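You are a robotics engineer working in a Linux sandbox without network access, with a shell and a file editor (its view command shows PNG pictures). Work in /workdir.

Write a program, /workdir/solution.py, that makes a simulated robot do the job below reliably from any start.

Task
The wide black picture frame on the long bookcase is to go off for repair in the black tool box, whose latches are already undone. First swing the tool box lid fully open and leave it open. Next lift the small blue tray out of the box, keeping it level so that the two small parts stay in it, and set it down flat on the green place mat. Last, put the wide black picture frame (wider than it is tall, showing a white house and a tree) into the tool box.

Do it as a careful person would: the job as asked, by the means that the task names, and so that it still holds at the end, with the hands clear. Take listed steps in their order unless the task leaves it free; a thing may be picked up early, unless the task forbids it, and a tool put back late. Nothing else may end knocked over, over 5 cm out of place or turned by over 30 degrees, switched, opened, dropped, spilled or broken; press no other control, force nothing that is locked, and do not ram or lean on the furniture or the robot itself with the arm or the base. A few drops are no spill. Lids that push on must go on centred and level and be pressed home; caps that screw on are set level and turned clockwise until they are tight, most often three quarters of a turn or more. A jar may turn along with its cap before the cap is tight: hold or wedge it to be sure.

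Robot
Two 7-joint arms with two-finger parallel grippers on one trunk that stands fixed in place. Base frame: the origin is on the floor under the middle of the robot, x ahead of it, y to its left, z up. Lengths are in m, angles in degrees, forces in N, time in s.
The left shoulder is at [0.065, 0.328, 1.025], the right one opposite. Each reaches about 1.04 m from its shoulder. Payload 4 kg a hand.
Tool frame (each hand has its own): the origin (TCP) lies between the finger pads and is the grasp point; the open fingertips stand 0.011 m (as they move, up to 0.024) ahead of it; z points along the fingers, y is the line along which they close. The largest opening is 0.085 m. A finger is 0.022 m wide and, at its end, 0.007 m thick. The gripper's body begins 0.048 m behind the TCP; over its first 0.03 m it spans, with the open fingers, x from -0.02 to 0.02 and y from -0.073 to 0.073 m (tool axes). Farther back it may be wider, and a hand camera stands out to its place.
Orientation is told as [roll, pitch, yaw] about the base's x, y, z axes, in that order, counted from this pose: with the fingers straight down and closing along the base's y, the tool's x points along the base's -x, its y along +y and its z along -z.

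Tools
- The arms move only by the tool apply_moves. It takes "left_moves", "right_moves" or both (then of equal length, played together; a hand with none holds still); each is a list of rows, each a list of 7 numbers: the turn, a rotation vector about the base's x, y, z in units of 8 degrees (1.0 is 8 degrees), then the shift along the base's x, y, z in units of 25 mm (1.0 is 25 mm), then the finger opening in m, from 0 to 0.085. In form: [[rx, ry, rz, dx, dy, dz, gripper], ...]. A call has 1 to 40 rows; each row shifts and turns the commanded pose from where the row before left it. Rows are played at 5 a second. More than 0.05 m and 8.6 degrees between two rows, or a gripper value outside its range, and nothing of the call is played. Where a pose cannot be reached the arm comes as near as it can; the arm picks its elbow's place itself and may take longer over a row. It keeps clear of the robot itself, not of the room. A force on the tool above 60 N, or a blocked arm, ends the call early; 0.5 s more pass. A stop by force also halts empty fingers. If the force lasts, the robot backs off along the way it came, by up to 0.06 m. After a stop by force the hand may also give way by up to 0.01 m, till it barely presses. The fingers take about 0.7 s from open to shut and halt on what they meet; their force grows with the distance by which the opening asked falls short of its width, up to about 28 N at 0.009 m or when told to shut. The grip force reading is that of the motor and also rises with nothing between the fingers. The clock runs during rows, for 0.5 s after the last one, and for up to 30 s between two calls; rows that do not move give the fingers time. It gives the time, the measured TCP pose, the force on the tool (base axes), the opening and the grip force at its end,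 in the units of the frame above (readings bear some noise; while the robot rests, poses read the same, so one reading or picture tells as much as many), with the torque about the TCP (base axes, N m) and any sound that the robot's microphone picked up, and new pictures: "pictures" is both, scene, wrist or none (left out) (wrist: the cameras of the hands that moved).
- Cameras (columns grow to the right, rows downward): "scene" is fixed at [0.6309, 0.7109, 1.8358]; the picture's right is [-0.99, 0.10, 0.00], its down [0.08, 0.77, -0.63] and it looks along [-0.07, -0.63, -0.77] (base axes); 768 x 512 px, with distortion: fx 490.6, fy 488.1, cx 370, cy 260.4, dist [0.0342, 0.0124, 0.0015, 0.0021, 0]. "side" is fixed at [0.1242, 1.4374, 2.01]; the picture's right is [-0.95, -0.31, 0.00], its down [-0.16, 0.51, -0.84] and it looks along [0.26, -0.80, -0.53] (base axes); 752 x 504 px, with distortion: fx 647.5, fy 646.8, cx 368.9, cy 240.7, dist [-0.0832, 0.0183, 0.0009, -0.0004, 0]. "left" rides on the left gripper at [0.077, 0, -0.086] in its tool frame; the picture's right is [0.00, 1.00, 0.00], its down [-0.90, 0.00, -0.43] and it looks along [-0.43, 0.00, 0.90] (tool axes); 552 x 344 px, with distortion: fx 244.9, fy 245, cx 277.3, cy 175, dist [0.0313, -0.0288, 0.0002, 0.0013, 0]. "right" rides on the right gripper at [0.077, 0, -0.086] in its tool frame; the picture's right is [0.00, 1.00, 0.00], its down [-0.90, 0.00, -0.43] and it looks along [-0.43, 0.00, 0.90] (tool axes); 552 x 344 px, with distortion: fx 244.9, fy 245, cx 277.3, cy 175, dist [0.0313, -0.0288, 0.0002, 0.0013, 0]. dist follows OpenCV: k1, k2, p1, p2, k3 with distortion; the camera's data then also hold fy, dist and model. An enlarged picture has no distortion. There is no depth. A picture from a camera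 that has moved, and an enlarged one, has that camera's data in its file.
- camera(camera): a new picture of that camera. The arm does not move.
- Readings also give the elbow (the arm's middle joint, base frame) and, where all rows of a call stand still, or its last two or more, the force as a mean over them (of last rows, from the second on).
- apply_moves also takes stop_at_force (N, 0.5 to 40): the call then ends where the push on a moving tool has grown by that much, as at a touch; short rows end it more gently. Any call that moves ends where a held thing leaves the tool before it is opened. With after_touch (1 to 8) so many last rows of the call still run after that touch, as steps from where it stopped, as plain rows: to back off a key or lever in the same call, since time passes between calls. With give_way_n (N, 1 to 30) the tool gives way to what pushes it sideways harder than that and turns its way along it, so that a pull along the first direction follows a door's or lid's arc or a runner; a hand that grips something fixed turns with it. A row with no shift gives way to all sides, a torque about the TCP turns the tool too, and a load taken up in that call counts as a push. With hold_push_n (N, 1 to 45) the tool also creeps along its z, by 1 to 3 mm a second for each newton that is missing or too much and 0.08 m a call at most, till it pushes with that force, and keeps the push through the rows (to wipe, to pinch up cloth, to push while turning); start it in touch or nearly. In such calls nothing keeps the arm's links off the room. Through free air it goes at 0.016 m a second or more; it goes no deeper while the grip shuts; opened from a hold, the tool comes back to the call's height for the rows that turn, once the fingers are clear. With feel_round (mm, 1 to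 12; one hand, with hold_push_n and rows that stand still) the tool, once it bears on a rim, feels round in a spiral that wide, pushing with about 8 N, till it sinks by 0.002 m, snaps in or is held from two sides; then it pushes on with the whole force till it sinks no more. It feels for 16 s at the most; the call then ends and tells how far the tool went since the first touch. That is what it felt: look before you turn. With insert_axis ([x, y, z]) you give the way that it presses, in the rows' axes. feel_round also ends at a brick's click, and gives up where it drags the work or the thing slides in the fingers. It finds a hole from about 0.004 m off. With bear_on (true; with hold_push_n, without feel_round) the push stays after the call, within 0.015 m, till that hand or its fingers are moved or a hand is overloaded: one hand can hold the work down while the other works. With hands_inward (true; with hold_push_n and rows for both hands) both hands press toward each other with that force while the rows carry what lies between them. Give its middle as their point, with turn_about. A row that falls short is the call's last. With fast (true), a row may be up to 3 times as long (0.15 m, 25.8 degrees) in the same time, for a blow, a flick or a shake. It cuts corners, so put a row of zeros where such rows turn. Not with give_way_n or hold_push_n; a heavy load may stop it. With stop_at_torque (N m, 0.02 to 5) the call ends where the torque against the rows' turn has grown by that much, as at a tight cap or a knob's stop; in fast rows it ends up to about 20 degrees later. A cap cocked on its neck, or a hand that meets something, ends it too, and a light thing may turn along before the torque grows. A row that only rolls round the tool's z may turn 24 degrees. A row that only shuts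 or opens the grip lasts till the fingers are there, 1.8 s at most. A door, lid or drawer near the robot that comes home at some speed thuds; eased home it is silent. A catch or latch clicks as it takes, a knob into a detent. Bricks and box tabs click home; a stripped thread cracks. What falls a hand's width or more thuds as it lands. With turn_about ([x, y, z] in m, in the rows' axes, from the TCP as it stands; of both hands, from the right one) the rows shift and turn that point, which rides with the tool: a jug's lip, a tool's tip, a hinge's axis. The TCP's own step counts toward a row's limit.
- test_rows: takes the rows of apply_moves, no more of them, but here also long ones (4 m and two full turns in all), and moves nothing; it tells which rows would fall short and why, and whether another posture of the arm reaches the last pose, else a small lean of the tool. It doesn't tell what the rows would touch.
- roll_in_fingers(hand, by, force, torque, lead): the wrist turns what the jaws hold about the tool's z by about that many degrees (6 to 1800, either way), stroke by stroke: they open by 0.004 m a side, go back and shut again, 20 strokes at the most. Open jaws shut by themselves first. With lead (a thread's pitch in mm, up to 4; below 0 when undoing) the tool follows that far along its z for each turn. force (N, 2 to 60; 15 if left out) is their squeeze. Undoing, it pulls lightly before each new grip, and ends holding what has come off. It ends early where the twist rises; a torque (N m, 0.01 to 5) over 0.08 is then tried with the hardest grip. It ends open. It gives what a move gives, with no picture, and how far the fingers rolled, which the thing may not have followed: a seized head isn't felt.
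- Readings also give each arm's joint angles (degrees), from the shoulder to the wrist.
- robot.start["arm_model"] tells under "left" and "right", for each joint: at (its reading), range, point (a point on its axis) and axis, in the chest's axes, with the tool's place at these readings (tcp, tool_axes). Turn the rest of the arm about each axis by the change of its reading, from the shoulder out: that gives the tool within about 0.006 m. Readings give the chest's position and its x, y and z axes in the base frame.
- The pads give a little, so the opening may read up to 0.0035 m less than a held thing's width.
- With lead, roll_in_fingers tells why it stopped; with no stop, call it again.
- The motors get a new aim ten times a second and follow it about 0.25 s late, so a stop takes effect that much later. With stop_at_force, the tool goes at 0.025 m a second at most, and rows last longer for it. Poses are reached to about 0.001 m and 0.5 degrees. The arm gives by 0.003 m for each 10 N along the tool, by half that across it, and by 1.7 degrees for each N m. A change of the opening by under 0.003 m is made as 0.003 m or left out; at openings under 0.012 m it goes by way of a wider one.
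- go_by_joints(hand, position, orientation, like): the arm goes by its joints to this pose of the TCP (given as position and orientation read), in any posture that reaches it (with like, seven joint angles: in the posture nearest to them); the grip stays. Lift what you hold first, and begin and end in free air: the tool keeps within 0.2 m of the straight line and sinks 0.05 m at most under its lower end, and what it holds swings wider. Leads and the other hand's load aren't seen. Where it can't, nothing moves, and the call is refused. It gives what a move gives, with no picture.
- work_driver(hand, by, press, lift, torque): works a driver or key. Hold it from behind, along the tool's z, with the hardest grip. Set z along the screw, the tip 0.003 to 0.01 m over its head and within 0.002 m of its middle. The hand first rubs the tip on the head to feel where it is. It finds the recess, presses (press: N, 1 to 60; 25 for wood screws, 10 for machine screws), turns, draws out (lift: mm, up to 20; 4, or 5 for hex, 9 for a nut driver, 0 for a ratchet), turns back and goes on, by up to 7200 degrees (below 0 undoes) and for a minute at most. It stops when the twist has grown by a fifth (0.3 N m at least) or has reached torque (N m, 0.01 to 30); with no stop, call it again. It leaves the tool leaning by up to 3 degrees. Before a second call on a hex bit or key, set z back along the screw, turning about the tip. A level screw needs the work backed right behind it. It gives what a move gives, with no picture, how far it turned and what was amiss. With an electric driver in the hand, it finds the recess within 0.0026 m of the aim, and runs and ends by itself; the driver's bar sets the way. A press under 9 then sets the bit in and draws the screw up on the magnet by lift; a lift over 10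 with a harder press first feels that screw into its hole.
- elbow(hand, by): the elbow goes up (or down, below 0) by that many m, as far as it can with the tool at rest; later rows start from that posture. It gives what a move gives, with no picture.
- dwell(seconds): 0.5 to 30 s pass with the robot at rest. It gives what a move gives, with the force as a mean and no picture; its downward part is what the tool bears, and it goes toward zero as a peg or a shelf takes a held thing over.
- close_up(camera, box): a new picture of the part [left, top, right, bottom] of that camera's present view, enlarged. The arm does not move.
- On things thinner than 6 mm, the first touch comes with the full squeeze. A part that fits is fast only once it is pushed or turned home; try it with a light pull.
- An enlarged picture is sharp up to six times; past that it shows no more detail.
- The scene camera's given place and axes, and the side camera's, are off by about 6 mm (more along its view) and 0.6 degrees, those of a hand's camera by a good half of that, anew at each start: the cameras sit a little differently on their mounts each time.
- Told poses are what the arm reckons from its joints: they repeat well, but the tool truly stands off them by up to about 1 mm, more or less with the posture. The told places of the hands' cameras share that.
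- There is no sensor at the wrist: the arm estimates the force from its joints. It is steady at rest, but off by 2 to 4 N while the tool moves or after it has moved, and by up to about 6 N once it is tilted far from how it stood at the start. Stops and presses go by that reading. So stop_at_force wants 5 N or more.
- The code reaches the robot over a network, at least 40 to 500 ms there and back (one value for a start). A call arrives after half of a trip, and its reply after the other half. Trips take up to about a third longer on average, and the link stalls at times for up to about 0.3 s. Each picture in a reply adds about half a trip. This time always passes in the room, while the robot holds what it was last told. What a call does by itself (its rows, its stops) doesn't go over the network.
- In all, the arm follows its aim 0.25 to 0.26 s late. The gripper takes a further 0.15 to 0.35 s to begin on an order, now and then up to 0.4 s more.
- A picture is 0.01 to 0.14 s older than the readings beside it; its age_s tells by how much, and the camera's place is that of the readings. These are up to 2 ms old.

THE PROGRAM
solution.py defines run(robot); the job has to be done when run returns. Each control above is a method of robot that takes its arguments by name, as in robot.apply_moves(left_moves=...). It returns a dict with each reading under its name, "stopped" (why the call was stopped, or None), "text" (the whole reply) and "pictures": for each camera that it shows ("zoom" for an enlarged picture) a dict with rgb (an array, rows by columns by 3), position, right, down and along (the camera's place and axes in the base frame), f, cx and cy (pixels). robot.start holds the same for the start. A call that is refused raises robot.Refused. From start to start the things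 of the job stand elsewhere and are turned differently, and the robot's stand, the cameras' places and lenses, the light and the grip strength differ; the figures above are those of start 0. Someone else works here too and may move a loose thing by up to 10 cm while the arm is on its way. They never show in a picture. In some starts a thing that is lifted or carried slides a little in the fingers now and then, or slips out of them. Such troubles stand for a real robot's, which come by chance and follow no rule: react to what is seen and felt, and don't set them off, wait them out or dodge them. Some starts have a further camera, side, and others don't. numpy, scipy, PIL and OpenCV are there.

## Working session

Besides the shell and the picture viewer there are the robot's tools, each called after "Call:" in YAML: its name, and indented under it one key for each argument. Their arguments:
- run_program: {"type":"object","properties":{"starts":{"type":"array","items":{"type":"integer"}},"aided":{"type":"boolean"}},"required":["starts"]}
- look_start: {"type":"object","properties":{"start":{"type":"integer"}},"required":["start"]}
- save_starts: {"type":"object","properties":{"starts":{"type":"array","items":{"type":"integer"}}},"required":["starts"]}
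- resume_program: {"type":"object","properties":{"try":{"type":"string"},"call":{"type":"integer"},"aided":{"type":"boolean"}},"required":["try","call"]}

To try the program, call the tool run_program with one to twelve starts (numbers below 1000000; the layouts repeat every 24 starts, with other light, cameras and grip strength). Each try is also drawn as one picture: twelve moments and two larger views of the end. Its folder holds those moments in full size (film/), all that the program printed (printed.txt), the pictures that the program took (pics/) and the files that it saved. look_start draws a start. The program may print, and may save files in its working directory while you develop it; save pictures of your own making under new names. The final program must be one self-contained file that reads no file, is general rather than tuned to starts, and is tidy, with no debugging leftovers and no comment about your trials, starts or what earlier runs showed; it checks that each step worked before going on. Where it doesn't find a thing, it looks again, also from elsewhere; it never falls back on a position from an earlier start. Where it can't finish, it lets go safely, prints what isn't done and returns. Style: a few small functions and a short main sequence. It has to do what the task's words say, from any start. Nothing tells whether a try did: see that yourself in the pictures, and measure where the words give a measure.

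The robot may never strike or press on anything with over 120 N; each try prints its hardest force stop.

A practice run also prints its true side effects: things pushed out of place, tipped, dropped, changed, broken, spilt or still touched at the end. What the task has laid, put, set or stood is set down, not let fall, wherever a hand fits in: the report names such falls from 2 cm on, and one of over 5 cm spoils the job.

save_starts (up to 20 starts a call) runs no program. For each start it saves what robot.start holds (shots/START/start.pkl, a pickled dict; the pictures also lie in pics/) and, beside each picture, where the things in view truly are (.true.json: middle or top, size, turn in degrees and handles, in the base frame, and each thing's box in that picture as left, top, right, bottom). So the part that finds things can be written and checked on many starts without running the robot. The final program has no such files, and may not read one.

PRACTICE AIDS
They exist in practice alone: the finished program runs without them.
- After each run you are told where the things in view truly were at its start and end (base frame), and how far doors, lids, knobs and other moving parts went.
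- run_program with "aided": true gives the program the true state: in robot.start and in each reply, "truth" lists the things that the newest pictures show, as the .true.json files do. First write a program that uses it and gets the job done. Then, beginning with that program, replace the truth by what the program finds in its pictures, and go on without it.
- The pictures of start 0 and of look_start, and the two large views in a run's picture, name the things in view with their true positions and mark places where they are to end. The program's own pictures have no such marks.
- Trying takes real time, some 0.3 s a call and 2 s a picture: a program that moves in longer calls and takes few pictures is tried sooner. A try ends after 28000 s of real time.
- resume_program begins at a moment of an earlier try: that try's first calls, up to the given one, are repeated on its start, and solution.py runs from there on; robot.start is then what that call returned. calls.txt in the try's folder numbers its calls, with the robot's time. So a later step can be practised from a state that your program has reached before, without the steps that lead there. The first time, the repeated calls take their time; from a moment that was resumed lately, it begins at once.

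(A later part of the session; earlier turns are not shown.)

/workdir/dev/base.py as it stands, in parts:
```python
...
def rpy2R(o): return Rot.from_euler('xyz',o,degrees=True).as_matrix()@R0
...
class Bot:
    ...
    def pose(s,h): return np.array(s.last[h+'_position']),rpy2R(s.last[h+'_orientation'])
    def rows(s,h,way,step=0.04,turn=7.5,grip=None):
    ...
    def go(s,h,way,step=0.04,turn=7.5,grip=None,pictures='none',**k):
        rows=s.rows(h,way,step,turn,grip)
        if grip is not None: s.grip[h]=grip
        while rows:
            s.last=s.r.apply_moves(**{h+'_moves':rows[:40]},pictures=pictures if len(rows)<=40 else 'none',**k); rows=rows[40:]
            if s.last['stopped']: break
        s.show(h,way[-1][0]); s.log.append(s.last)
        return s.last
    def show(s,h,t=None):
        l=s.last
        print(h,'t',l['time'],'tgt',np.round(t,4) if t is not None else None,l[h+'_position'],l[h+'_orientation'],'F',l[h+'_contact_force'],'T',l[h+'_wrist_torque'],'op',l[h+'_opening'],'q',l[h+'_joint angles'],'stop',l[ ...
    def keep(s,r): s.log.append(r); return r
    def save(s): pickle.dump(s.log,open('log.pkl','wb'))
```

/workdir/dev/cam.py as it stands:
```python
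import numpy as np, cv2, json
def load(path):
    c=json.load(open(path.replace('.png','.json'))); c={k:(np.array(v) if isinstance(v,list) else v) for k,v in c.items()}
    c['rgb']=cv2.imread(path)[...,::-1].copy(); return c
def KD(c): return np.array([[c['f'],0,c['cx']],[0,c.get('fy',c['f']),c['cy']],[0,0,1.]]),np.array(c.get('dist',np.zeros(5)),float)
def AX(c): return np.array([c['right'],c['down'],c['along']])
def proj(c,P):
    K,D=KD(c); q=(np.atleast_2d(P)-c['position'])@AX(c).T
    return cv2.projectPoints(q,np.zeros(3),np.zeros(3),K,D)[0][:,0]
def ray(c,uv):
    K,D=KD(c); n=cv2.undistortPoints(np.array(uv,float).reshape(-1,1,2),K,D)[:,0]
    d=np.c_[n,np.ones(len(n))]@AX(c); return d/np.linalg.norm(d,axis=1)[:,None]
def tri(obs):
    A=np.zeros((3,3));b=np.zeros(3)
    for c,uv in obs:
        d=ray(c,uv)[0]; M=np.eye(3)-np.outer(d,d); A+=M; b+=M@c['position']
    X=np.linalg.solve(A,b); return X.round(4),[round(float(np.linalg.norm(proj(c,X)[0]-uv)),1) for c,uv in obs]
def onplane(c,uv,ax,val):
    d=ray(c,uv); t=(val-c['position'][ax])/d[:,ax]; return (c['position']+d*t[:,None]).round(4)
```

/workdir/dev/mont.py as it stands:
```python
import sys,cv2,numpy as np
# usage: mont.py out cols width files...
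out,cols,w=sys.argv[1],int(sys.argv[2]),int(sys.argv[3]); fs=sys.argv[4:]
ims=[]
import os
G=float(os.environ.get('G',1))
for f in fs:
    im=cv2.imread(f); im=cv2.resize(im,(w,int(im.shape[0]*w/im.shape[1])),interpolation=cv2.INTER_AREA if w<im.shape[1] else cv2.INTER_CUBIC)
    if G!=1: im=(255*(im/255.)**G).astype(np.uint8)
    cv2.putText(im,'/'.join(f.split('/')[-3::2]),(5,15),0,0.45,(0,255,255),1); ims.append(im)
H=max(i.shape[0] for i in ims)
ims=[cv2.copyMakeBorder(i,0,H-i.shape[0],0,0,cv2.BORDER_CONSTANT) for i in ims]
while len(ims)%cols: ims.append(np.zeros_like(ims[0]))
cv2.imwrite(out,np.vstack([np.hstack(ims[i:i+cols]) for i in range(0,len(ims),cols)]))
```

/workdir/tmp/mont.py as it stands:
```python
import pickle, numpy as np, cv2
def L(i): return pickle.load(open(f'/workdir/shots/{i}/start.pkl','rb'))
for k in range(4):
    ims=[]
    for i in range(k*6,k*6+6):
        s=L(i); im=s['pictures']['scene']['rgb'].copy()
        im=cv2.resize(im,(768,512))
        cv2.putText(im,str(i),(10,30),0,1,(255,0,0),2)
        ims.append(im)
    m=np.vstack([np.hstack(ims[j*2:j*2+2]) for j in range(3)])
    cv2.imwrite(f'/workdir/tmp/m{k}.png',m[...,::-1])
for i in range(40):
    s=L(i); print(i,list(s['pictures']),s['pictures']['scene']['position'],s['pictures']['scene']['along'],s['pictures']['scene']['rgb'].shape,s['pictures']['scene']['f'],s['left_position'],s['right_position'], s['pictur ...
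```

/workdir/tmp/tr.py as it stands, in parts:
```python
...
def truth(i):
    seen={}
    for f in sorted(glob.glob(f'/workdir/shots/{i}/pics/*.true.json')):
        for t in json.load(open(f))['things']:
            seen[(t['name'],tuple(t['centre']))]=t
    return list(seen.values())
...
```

```bash
cd /workdir; ls runs/006_start8/pics | grep png | tr '\n' ' '; python3 - <<'E'
import sys; sys.path.insert(0,'dev')
from cam import *
from base import *
P='runs/006_start8/pics/'
c=load(P+'005_zoom.png'); im=(255*(c['rgb']/255.)**0.6).astype(np.uint8); S=2
im=cv2.resize(im,None,fx=S,fy=S,interpolation=cv2.INTER_CUBIC)
p=np.array([0.3916, 0.186, 1.2463]);R=rpy2R([0.1,-.4,-.1])
for x in np.arange(-0.1,0.121,0.02):
    for z in np.arange(-0.26,0.03,0.02):
        u=proj(c,p+R@[x,0,z])[0]*S; cv2.circle(im,tuple(int(a) for a in u),2,(255,0,0) if abs(x)>1e-6 and abs(z)>1e-6 else (0,255,0),-1)
cv2.imwrite('tmp/a.png',im[...,::-1])
E
```

```text
000_left.png 000_right.png 000_scene.png 000_side.png 002_right.png 005_right.png 006_zoom.png 008_zoom.png 010_zoom.png Traceback (most recent call last):
  File "<stdin>", line 5, in <module>
  File "/workdir/dev/cam.py", line 3, in load
    c=json.load(open(path.replace('.png','.json'))); c={k:(np.array(v) if isinstance(v,list) else v) for k,v in c.items()}
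                ~~~~^^^^^^^^^^^^^^^^^^^^^^^^^^^^^^
FileNotFoundError: [Errno 2] No such file or directory: 'runs/006_start8/pics/005_zoom.json'
```

View /workdir/tmp/a.png

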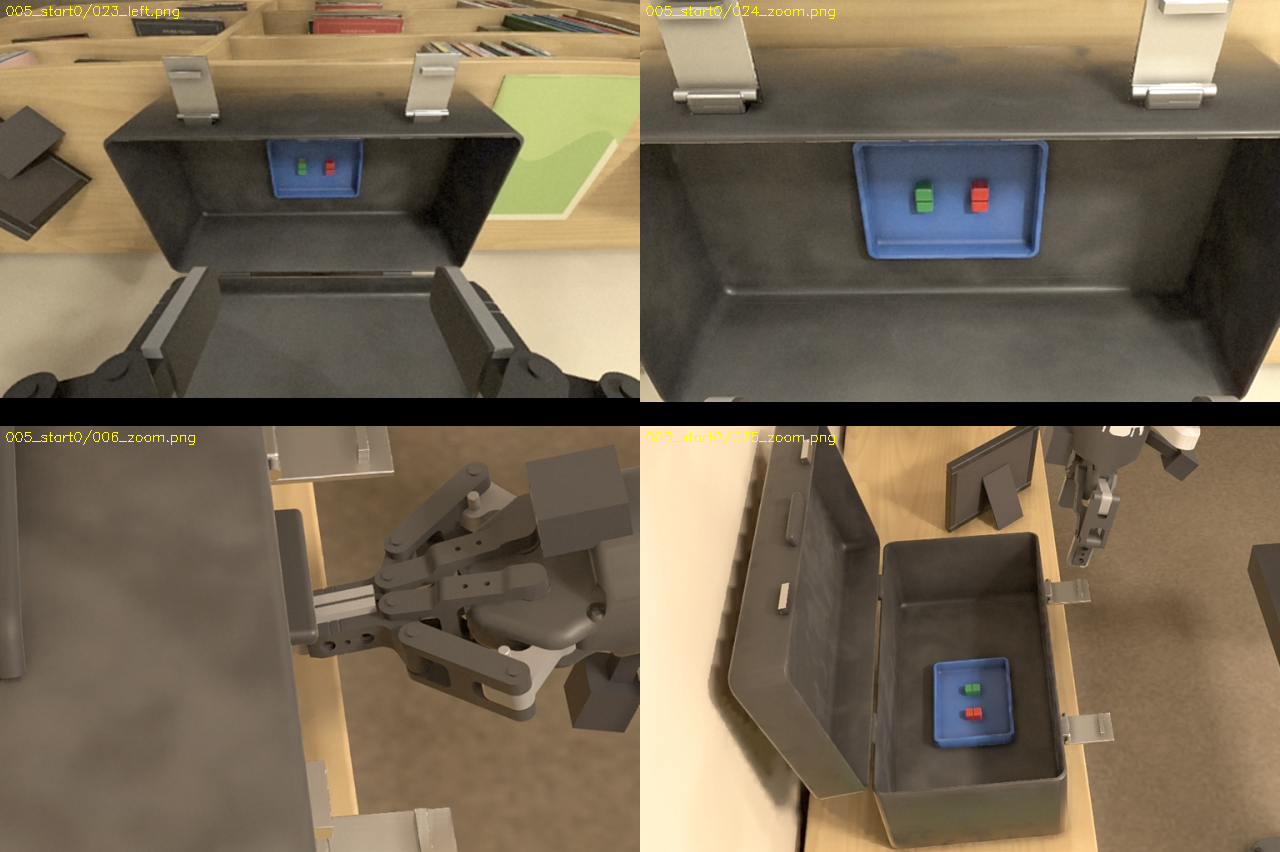

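```bash
cd /workdir; rm tmp/a.png; python3 - <<'E'
import sys; sys.path.insert(0,'dev')
from cam import *
from base import *
P='runs/006_start8/pics/'
c=load(P+'006_zoom.png'); im=(255*(c['rgb']/255.)**0.6).astype(np.uint8); S=2
im=cv2.resize(im,None,fx=S,fy=S,interpolation=cv2.INTER_CUBIC)
p=np.array([0.3916, 0.186, 1.2463]);R=rpy2R([0.1,-.4,-.1])
for x in np.arange(-0.1,0.121,0.02):
    for z in np.arange(-0.26,0.03,0.02):
        u=proj(c,p+R@[x,0,z])[0]*S; cv2.circle(im,tuple(int(a) for a in u),2,(255,0,0) if abs(x)>1e-6 and abs(z)>1e-6 else (0,255,0),-1)
cv2.imwrite('tmp/g1.png',im[...,::-1]); print(c['position'],im.shape)
E
```

```text
[ 0.3601 -0.3299  1.2974] (694, 1104, 3)
```

View /workdir/tmp/g1.png

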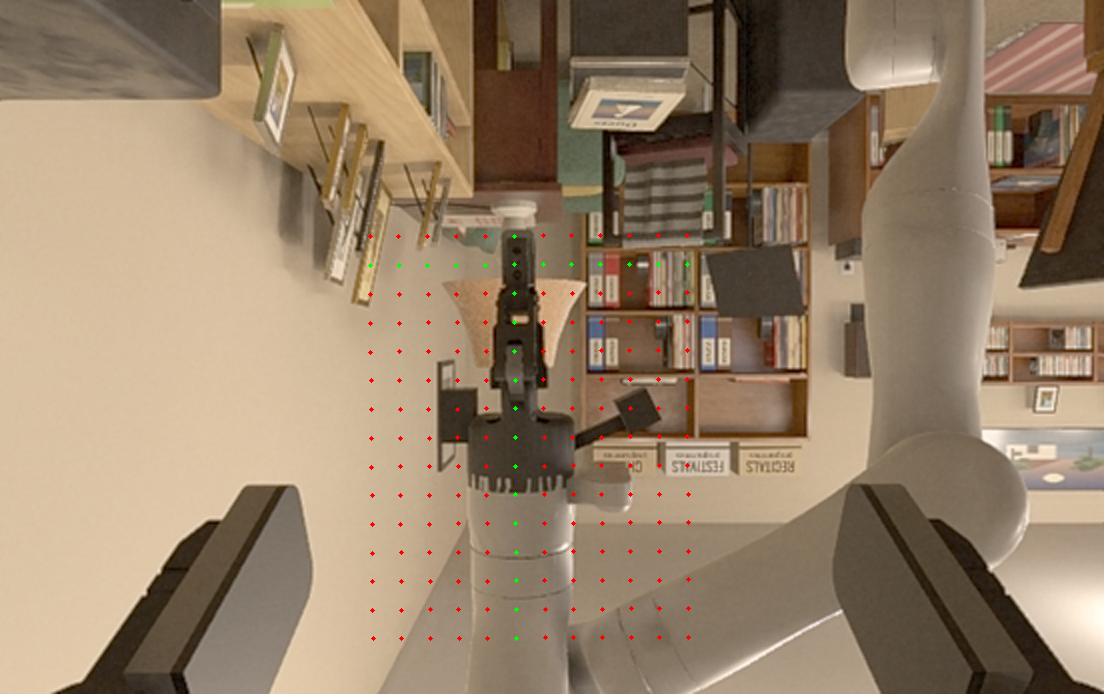

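```bash
cd /workdir; cat dev/base.py > solution.py; cat >> solution.py <<'E'
def nat(az,pitch,roll=0):
    return Rot.from_euler('z',az,degrees=True).as_matrix()@Rot.from_euler('y',-pitch,degrees=True).as_matrix()@np.diag([1.,-1,-1])@Rot.from_euler('z',roll,degrees=True).as_matrix()
def run(robot):
    b=Bot(robot)
    for h in ['left','right']:
        m=robot.start['arm_model'][h]; p,R=b.pose(h)
        ax=np.array(m['axis'][6]); q7=m['at'][6]
        way=[(p+[0,0,0.02*k],Rot.from_rotvec(-ax*q7*k/3,degrees=True).as_matrix()@R) for k in (1,2,3)]
        b.go(h,way)
    b.go('left',[([0.42,0.33,1.25],nat(0,45))])
    b.go('right',[([0.42,-0.33,1.25],nat(0,45))])
    for h in ['left','right']:
        try:
            b.last=robot.go_by_joints(hand=h,position=b.last[h+'_position'],orientation=b.last[h+'_orientation'],like=[0,0,0,90,0,45,0]); b.show(h)
        except robot.Refused as e: print('refused',e)
    for p,R in [([0.60,-0.36,1.16],nat(0,35)),([0.52,-0.50,1.02],nat(37,70)),([0.50,-0.26,1.06],nat(-45,65)),([0.70,-0.52,1.16],nat(-10,35,-100))]:
        b.go('right',[(b.pose('right')[0]*[1,1,0]+[0,0,1.17],b.pose('right')[1]),(np.array(p)*[1,1,0]+[0,0,1.17],R),(p,R)],pictures='wrist')
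        b.keep(robot.close_up(camera='right',box=[120,50,432,245]))
    t=robot.test_rows(right_moves=b.rows('right',[([0.6,-0.35,1.25],nat(0,45))],step=1,turn=170))
    print({k:v for k,v in t.items() if k!='truth'})
    t=robot.test_rows(right_moves=b.rows('right',[([0.6,-0.35,1.25],nat(0,45)),([0.99,-0.35,1.25],nat(0,25))],step=1,turn=170))
    print({k:v for k,v in t.items() if k!='truth'})
    b.save()
E
```

```text
(no output)
```

Call:
run_program:
  starts: [24]
  aided: true

```text
start 24: the program ran to its end; ended at 49 s after 16 calls; force stops 0; side effects: none; picture: runs/007_start24/film.png
truly, at the start (base frame, m): tool box lid middle [0.677, 0.01, 1.095], turned to -0.0 degrees (shut 0.0, open 100.0); cork place mat middle [0.68, 0.34, 0.931], turned -90.0 degrees; picture frame middle [0.627, -0.374, 1.002], turned 37.0 degrees; tool box left latch middle [0.547, 0.122, 1.02], turned to 90.0 degrees (shut 0.0, open 90.0); tool box right latch middle [0.547, -0.102, 1.02], turned to 90.0 degrees (shut 0.0, open 90.0); picture frame middle [0.675, 0.549, 0.99], turned -104.0 degrees; disc case middle [0.627, 0.327, 0.812], turned -90.0 degrees; disc case middle [0.63, 0.351, 0.812], turned -90.0 degrees; disc case middle [0.628, 0.291, 0.812], turned -90.0 degrees; disc case middle [0.635, 0.339, 0.812], turned -90.0 degrees; disc case middle [0.633, 0.303, 0.812], turned -90.0 degrees; disc case middle [0.635, 0.315, 0.812], turned -90.0 degrees; disc case middle [0.632, 0.267, 0.812], turned -90.0 degrees; disc case middle [0.636, 0.279, 0.812], turned -90.0 degrees; disc case middle [0.629, 0.255, 0.812], turned -90.0 degrees; disc case middle [0.631, 0.243, 0.812], turned -90.0 degrees
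truly, at the end (base frame, m): tool box lid middle [0.677, 0.01, 1.095], turned to -0.0 degrees (shut 0.0, open 100.0); cork place mat middle [0.68, 0.34, 0.931], turned -90.0 degrees; picture frame middle [0.627, -0.374, 1.002], turned 37.0 degrees; tool box right latch middle [0.547, -0.102, 1.02], turned to 90.0 degrees (shut 0.0, open 90.0); tool box left latch middle [0.547, 0.122, 1.02], turned to 90.0 degrees (shut 0.0, open 90.0); disc case middle [0.631, -0.492, 0.812], turned -90.0 degrees; disc case middle [0.628, -0.504, 0.812], turned -90.0 degrees; disc case middle [0.628, -0.516, 0.812], turned -90.0 degrees; disc case middle [0.629, -0.54, 0.812], turned -90.0 degrees; disc case middle [0.632, -0.552, 0.812], turned -90.0 degrees; tape box middle [0.672, -0.311, 0.79], turned -88.0 degrees; disc case middle [0.631, -0.564, 0.812], turned -90.0 degrees; disc case middle [0.629, -0.576, 0.812], turned -90.0 degrees; disc case middle [0.628, -0.588, 0.812], turned -90.0 degrees; tape box middle [0.671, -0.308, 0.774], turned -94.0 degrees; disc case middle [0.632, -0.612, 0.812], turned -90.0 degrees
truly, parts that move: tool box lid turns from 0 (shut) to 100 (open) degrees: -0 at the start, -0 to -0 on the way, -0 at the end; tool box left latch turns from 0 (shut) to 90 (open) degrees: 90 at the start, 90 to 90 on the way, 90 at the end; tool box right latch turns from 0 (shut) to 90 (open) degrees: 90 at the start, 90 to 90 on the way, 90 at the end
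one
right t 9.9 tgt [ 0.3739 -0.3352  1.1895] [0.374, -0.335, 1.1906] [-0.2, -0.1, 147.8] F [-0.8, 0.7, 0.6] T [-0.02, 0.05, 0.04] op 0.0851 q [-118.5, -5.2, -106.8, 77.9, -5.2, 100.6, -21.5] stop None
left t 12.0 tgt [0.42 0.33 1.25] [0.4208, 0.3307, 1.2507] [0.4, 44.7, -179.8] F [0.1, -1.4, -1.8] T [0.08, -0.27, 0.18] op 0.0851 q [-117.2, 29.5, -150.5, 101.6, 38.9, 66.4, -35.2] stop None
right t 14.4 tgt [ 0.42 -0.33  1.25] [0.4204, -0.3296, 1.2509] [0.5, 45.2, -179.5] F [-3.8, -0.3, 2.5] T [0.17, 0.15, 0.05] op 0.0851 q [-112.3, 30.6, -150.2, 102.1, 43.0, 68.5, -39.0] stop None
left t 22.5 tgt None [0.4205, 0.3301, 1.2507] [0.2, 44.6, 179.9] F [-0.3, -1.2, -1.7] T [0.05, -0.26, 0.2] op 0.0851 q [-2.8, -23.1, -0.8, 102.2, -2.2, 56.4, 2.5] stop None
right t 30.4 tgt None [0.4201, -0.3296, 1.2514] [0.7, 45.2, -179.3] F [-5.0, 0.1, 0.1] T [0.08, -0.29, -0.2] op 0.0851 q [-5.8, -23.6, -2.7, 102.7, -3.6, 55.7, 4.2] stop None
right t 32.9 tgt [ 0.6  -0.36  1.16] [0.601, -0.3605, 1.1596] [0.0, 35.0, 179.9] F [-3.5, 0.2, 0.9] T [-0.07, -0.04, -0.09] op 0.0851 q [-5.1, 7.1, -0.1, 88.2, -3.7, 49.9, 6.4] stop None
right t 37.3 tgt [ 0.52 -0.5   1.02] [0.5187, -0.4988, 1.0193] [0.1, 70.1, -142.6] F [-7.6, 0.5, 1.2] T [-0.12, -0.01, -0.77] op 0.0851 q [-62.9, 33.3, -8.6, 110.9, -72.6, 72.1, 141.5] stop None
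right t 43.2 tgt [ 0.5  -0.26  1.06] [0.5001, -0.2607, 1.0604] [-0.7, 64.9, 133.9] F [-4.3, -0.9, 2.9] T [0.3, 0.28, 0.48] op 0.0851 q [-86.7, -38.9, -106.6, 114.8, -138.4, -39.7, 73.3] stop None
right t 47.8 tgt [ 0.7  -0.52  1.16] [0.6022, -0.393, 1.17] [48.4, 33.5, -136.1] F [-4.9, 1.1, 2.3] T [0.03, 0.19, -0.01] op 0.0851 q [-132.3, -2.4, -131.3, 107.7, -137.0, -21.8, 175.3] stop None
{'stopped': None, 'text': 'right hand would fall short: row 1 (row 1: joint 7 at its end (1 is at the shoulder); short by 0.088 m and 39.0 degrees; another posture of the arm reaches the last pose)', 'right hand would fall short': 'row 1 (row 1: joint 7 at its end (1 is at the shoulder); short by 0.088 m and 39.0 degrees; another posture of the arm reaches the last pose)', 'pictures': {}}
{'stopped': None, 'text': 'right hand would fall short: row 1, 2 (row 1: joint 7 at its end (1 is at the shoulder); short by 0.088 m and 39.0 degrees; no clear posture reaches the last pose from here)', 'right hand would fall short': 'row 1, 2 (row 1: joint 7 at its end (1 is at the shoulder); short by 0.088 m and 39.0 degrees; no clear posture reaches the last pose from here)', 'pictures': {}}
```

```bash
cd /workdir; head -1 runs/007_start24/printed.txt | cut -c1-250; P=runs/007_start24/pics; ls $P | grep png | tr '\n' ' '; G=0.7 python3 dev/mont.py tmp/g2.png 2 828 $(ls $P/*zoom.png | head -4)
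```

```text
left t 4.9 tgt [0.3732 0.335  1.1894] [0.3725, 0.3346, 1.1899] [-0.2, 0.1, -157.5] F [2.9, 0.5, -0.4] T [-0.16, 0.38, -0.05] op 0.0851 q [-120.0, -4.0, -110.3, 78.4, -3.7, 100.2, -13.6] stop None
000_left.png 000_right.png 000_scene.png 000_side.png 010_right.png 011_zoom.png 012_right.png 014_zoom.png 015_right.png 017_zoom.png 018_right.png 019_zoom.png 
```

View /workdir/tmp/g2.png

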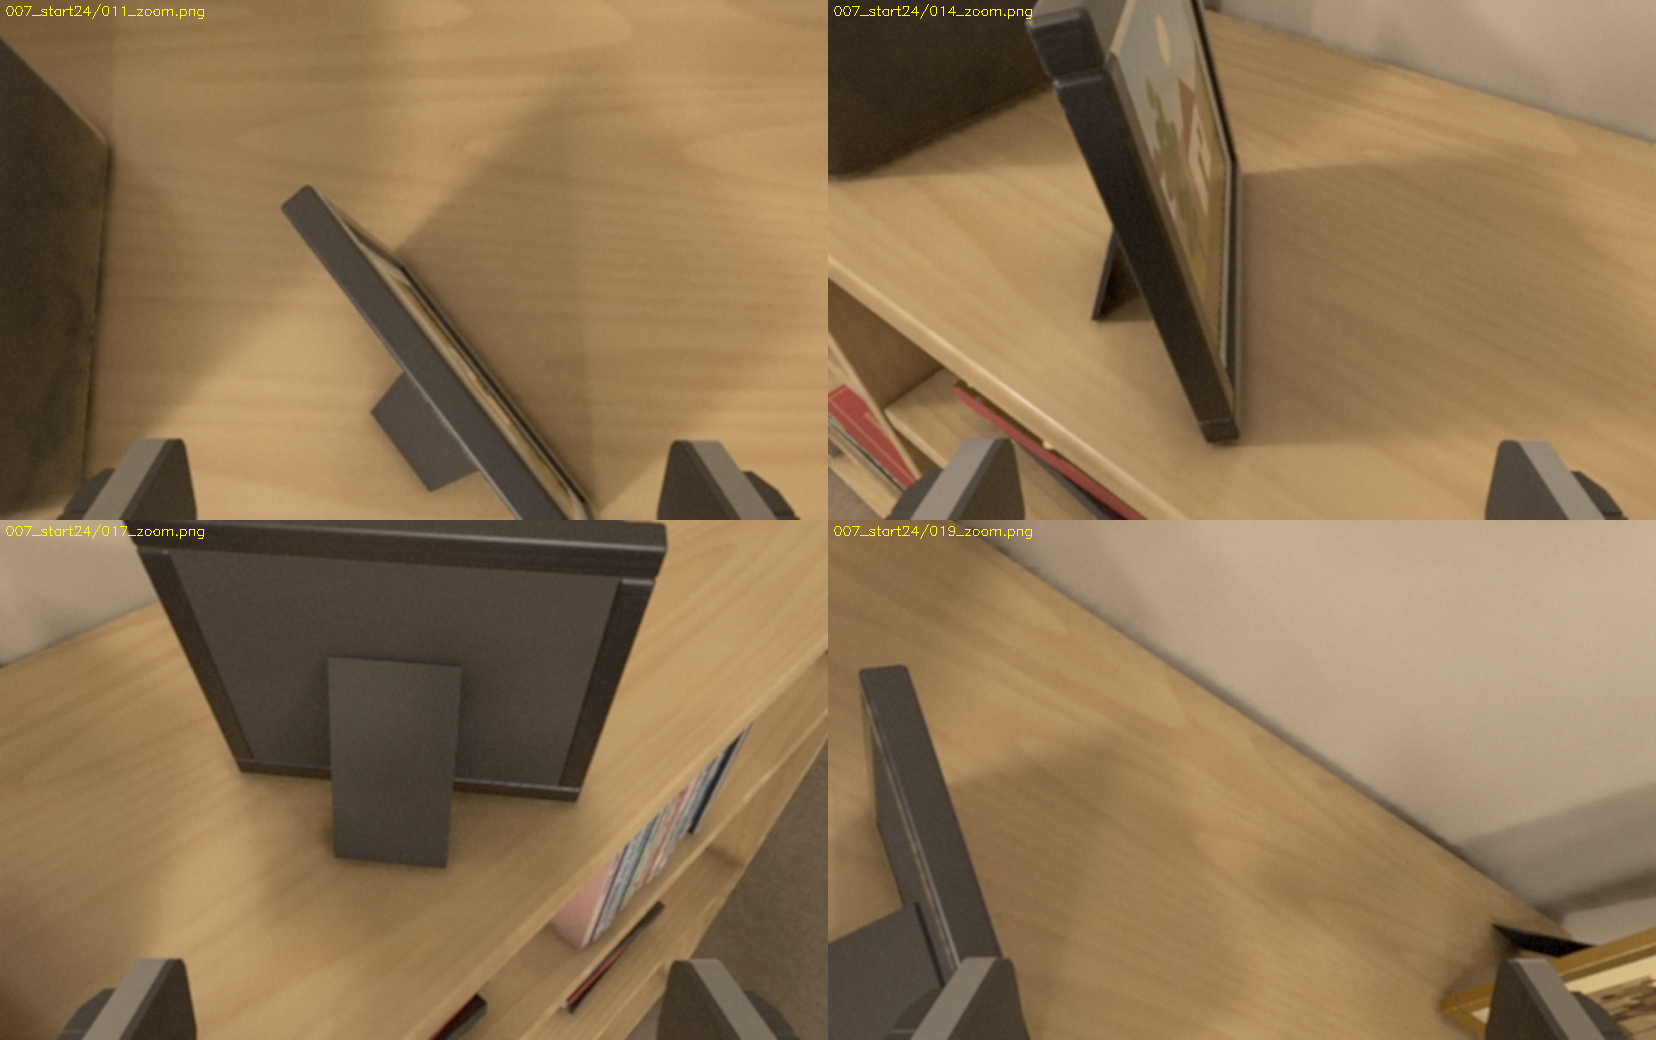

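```bash
cd /workdir; python3 - <<'E'
import sys; sys.path.insert(0,'dev')
from cam import *
np.set_printoptions(suppress=True,precision=4)
P='runs/007_start24/pics/'
c=[load(P+n+'_zoom.png') for n in ['011','014','017','019']]
off=[(0,0),(828,0),(0,520),(828,520)]
O=lambda i,u,v:(c[i],(np.array([u,v])-off[i]+.5)/1.5-.5)
a=np.radians(37);Rf=np.array([[np.cos(a),-np.sin(a),0],[np.sin(a),np.cos(a),0],[0,0,1]]);o=np.array([0.627,-0.374,0.93])
def T(n,*obs):
    X,e=tri(obs); print(n,(X-o)@Rf,e)
T('top far back',O(0,282,208),O(2,137,545),O(3,860,670))
T('top far front',O(0,308,184),O(3,906,665))
T('bot far front',O(0,405,266),O(1,1238,172))
T('bot near front',O(0,588,505),O(1,1239,438))
T('bot near back',O(1,1205,441),O(2,576,801))
T('top near back',O(1,1030,27),O(2,667,545))
T('foot near',O(0,429,490),O(1,1093,320),O(2,446,867))
T('foot far',O(0,371,411),O(2,335,857))
T('strut top far',O(2,328,657),O(3,917,902))
print('on plane')
for i,u,v in [(2,241,772),(2,576,801),(2,335,857),(2,446,867),(0,371,411),(0,429,490),(1,1205,441)]:
    cc,uv=O(i,u,v); print((onplane(cc,uv,2,0.93)-o)@Rf)
for i,u,v in [(0,282,208),(0,308,184),(3,860,670),(3,906,665)]:
    cc,uv=O(i,u,v); print((onplane(cc,uv,2,1.073)-o)@Rf)
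# box rim and tray
P='runs/005_start0/pics/'
l=load(P+'023_left.png');z=load(P+'024_zoom.png');s=load(P+'025_zoom.png')
k=552/640
print('rim',onplane(l,np.array([[104,140],[524,135],[175,272],[462,270],[310,137],[310,271]])*k,2,1.057))
print('floor back',onplane(l,np.array([[203,212],[425,211]])*k,2,0.934))
print('bottom front',onplane(l,np.array([[165,94],[462,92]])*k,2,0.93))
print('tray rim',onplane(z,(np.array([[852,143],[1049,141],[867,260],[1040,258],[950,251],[863,200],[873,200]])-[640,0])*k,2,0.954))
print('tray floor',onplane(z,(np.array([[880,245],[1027,243]])-[640,0])*k,2,0.938))
print('mat',onplane(l,np.array([[505,75],[570,219],[490,219]])*k,2,0.933))
E
```

```text
top far back [0.0865 0.0081 0.1336] [2.0, 9.2, 8.2]
top far front [ 0.0876 -0.0025  0.1389] [1.9, 2.3]
bot far front [ 0.0744 -0.0295  0.011 ] [1.0, 1.0]
bot near front [-0.0804 -0.0313 -0.0017] [0.0, 0.0]
bot near back [-0.086  -0.0194  0.004 ] [0.7, 0.5]
top near back [-0.088   0.0076  0.1428] [1.3, 0.8]
foot near [-0.0262  0.0292  0.0034] [1.6, 0.4, 2.1]
foot far [0.0245 0.029  0.0018] [0.7, 0.8]
strut top far [0.025  0.0002 0.0891] [2.2, 2.5]
on plane
[[ 0.0851 -0.022   0.    ]]
[[-0.0871 -0.023   0.    ]]
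[[0.0245 0.0275 0.    ]]
[[-0.0273  0.0267  0.    ]]
[[0.0252 0.0292 0.    ]]
[[-0.0251  0.0293  0.    ]]
[[-0.0829 -0.0193  0.    ]]
[[0.0833 0.0091 0.143 ]]
[[ 0.0849 -0.0023  0.143 ]]
[[0.0854 0.0114 0.143 ]]
[[ 0.0866 -0.0009  0.143 ]]
rim [[ 0.5841 -0.1891  1.057 ]
 [ 0.5823  0.2093  1.057 ]
 [ 0.7923 -0.192   1.057 ]
 [ 0.7903  0.2157  1.057 ]
 [ 0.5822  0.0081  1.057 ]
 [ 0.7921  0.0009  1.057 ]]
floor back [[ 0.7882 -0.1903  0.934 ]
 [ 0.7888  0.1977  0.934 ]]
bottom front [[ 0.5855 -0.1843  0.93  ]
 [ 0.5863  0.1999  0.93  ]]
tray rim [[ 0.6409 -0.0573  0.954 ]
 [ 0.6404  0.0763  0.954 ]
 [ 0.7439 -0.0592  0.954 ]
 [ 0.7428  0.0782  0.954 ]
 [ 0.7352  0.007   0.954 ]
 [ 0.687  -0.0555  0.954 ]
 [ 0.6871 -0.0481  0.954 ]]
tray floor [[ 0.7413 -0.0504  0.938 ]
 [ 0.7402  0.0691  0.938 ]]
mat [[0.5651 0.2448 0.933 ]
 [0.8107 0.4595 0.933 ]
 [0.8097 0.3174 0.933 ]]
```

```bash
cd /workdir; cat > tmp/col.py <<'E'
import sys,pickle; sys.path.insert(0,'dev'); sys.path.insert(0,'tmp')
from cam import *; from tr import truth
np.set_printoptions(suppress=True,precision=2,linewidth=200)
rows={}
for i in range(40):
    if i in (5,20,29): continue
    s=pickle.load(open(f'shots/{i}/start.pkl','rb'))
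    lid=[t for t in truth(i) if t['name']=='tool box lid'][0]; o=np.array(lid['centre'])*[1,1,0]+[0.003,0,0]
    g=lambda xs,ys,zs:np.array([[x,y,z] for x in xs for y in ys for z in zs])+o
    L=np.linspace
    reg={'lid':g(L(-.08,.08,6),L(-.18,.18,8),[1.117]),'front':g([-.1],L(-.18,.18,8),L(.95,1.0,4)),'wood':g(L(-.12,.18,6),L(-.62,-.52,4),[.93]),'woodL':g(L(.14,.18,3),L(.25,.45,4),[.93]),'wall':g([.212],L(-.5,.5,9),L(1.2,1.3,3)),
         'matD':g(L(.02,.09,4),L(.27,.39,4),[.933]),'matL':g(L(-.11,-.07,4),L(.26,.40,4),[.933])}
    for cn,c in s['pictures'].items():
        im=cv2.GaussianBlur(c['rgb'].astype(np.float32),(0,0),1); H,W=im.shape[:2]
        ref=np.percentile(im.mean(2),80)
        for k,P in reg.items():
            if k=='front' and c['position'][0]>o[0]-.25: continue
            if cn in('left','right') and k in ('wall','lid','woodL','matD'): continue
            u=proj(c,P).round().astype(int); ok=(u[:,0]>=0)&(u[:,0]<W)&(u[:,1]>=0)&(u[:,1]<H)
            if ok.mean()<.6: continue
            v=np.median(im[u[ok,1],u[ok,0]],0)
            rows.setdefault((k,'hand' if cn in('left','right') else 'fixed'),[]).append([v.mean(),v.mean()/ref,v[1]/v[0],v[2]/v[0],v[2]/v[1]])
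for k,v in sorted(rows.items()):
    v=np.array(v); print(k,len(v),*[n+str(np.percentile(v[:,j],[3,15,50,85,97])) for j,n in enumerate(['L','rel','g/r','b/r'])])
E
python3 tmp/col.py
```

```text
('front', 'fixed') 48 L[ 34.64  40.56  50.41  76.5  130.9 ] rel[0.21 0.25 0.31 0.49 0.71] g/r[0.74 0.77 0.81 0.85 0.88] b/r[0.47 0.49 0.58 0.63 0.74]
('front', 'hand') 28 L[25.58 27.45 33.87 42.48 46.21] rel[0.28 0.29 0.32 0.35 0.38] g/r[0.79 0.82 0.85 0.87 0.92] b/r[0.59 0.61 0.64 0.69 0.73]
('lid', 'fixed') 74 L[29.6  32.73 38.94 44.34 51.52] rel[0.2  0.22 0.24 0.27 0.29] g/r[0.8  0.82 0.85 0.88 0.93] b/r[0.56 0.59 0.64 0.68 0.74]
('matD', 'fixed') 74 L[ 35.48  47.79  98.8  119.54 132.96] rel[0.28 0.31 0.62 0.67 0.7 ] g/r[0.83 0.88 1.08 1.13 1.19] b/r[0.45 0.48 0.51 0.64 0.7 ]
('matL', 'fixed') 74 L[ 83.42 102.35 120.25 140.75 152.08] rel[0.56 0.67 0.74 0.81 0.9 ] g/r[0.94 0.98 1.02 1.05 1.08] b/r[0.44 0.46 0.5  0.54 0.63]
('matL', 'hand') 37 L[103.99 112.52 126.89 150.12 158.44] rel[1.04 1.08 1.18 1.27 1.34] g/r[0.99 1.   1.03 1.06 1.1 ] b/r[0.47 0.5  0.51 0.55 0.57]
('wall', 'fixed') 74 L[125.62 132.71 148.89 171.62 184.2 ] rel[0.79 0.86 0.93 1.01 1.03] g/r[0.82 0.84 0.86 0.88 0.92] b/r[0.59 0.61 0.65 0.69 0.72]
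('wood', 'fixed') 64 L[ 73.83  81.85  94.16 113.92 123.99] rel[0.46 0.53 0.59 0.64 0.7 ] g/r[0.69 0.71 0.74 0.76 0.8 ] b/r[0.37 0.39 0.42 0.44 0.49]
('wood', 'hand') 44 L[ 33.74  39.64  76.56 107.54 133.85] rel[0.37 0.39 0.74 1.09 1.21] g/r[0.73 0.74 0.83 0.87 0.9 ] b/r[0.41 0.44 0.55 0.69 0.73]
('woodL', 'fixed') 74 L[ 42.8   82.28 106.71 128.1  141.38] rel[0.29 0.53 0.69 0.73 0.76] g/r[0.7  0.73 0.75 0.8  0.83] b/r[0.38 0.41 0.44 0.49 0.59]
```

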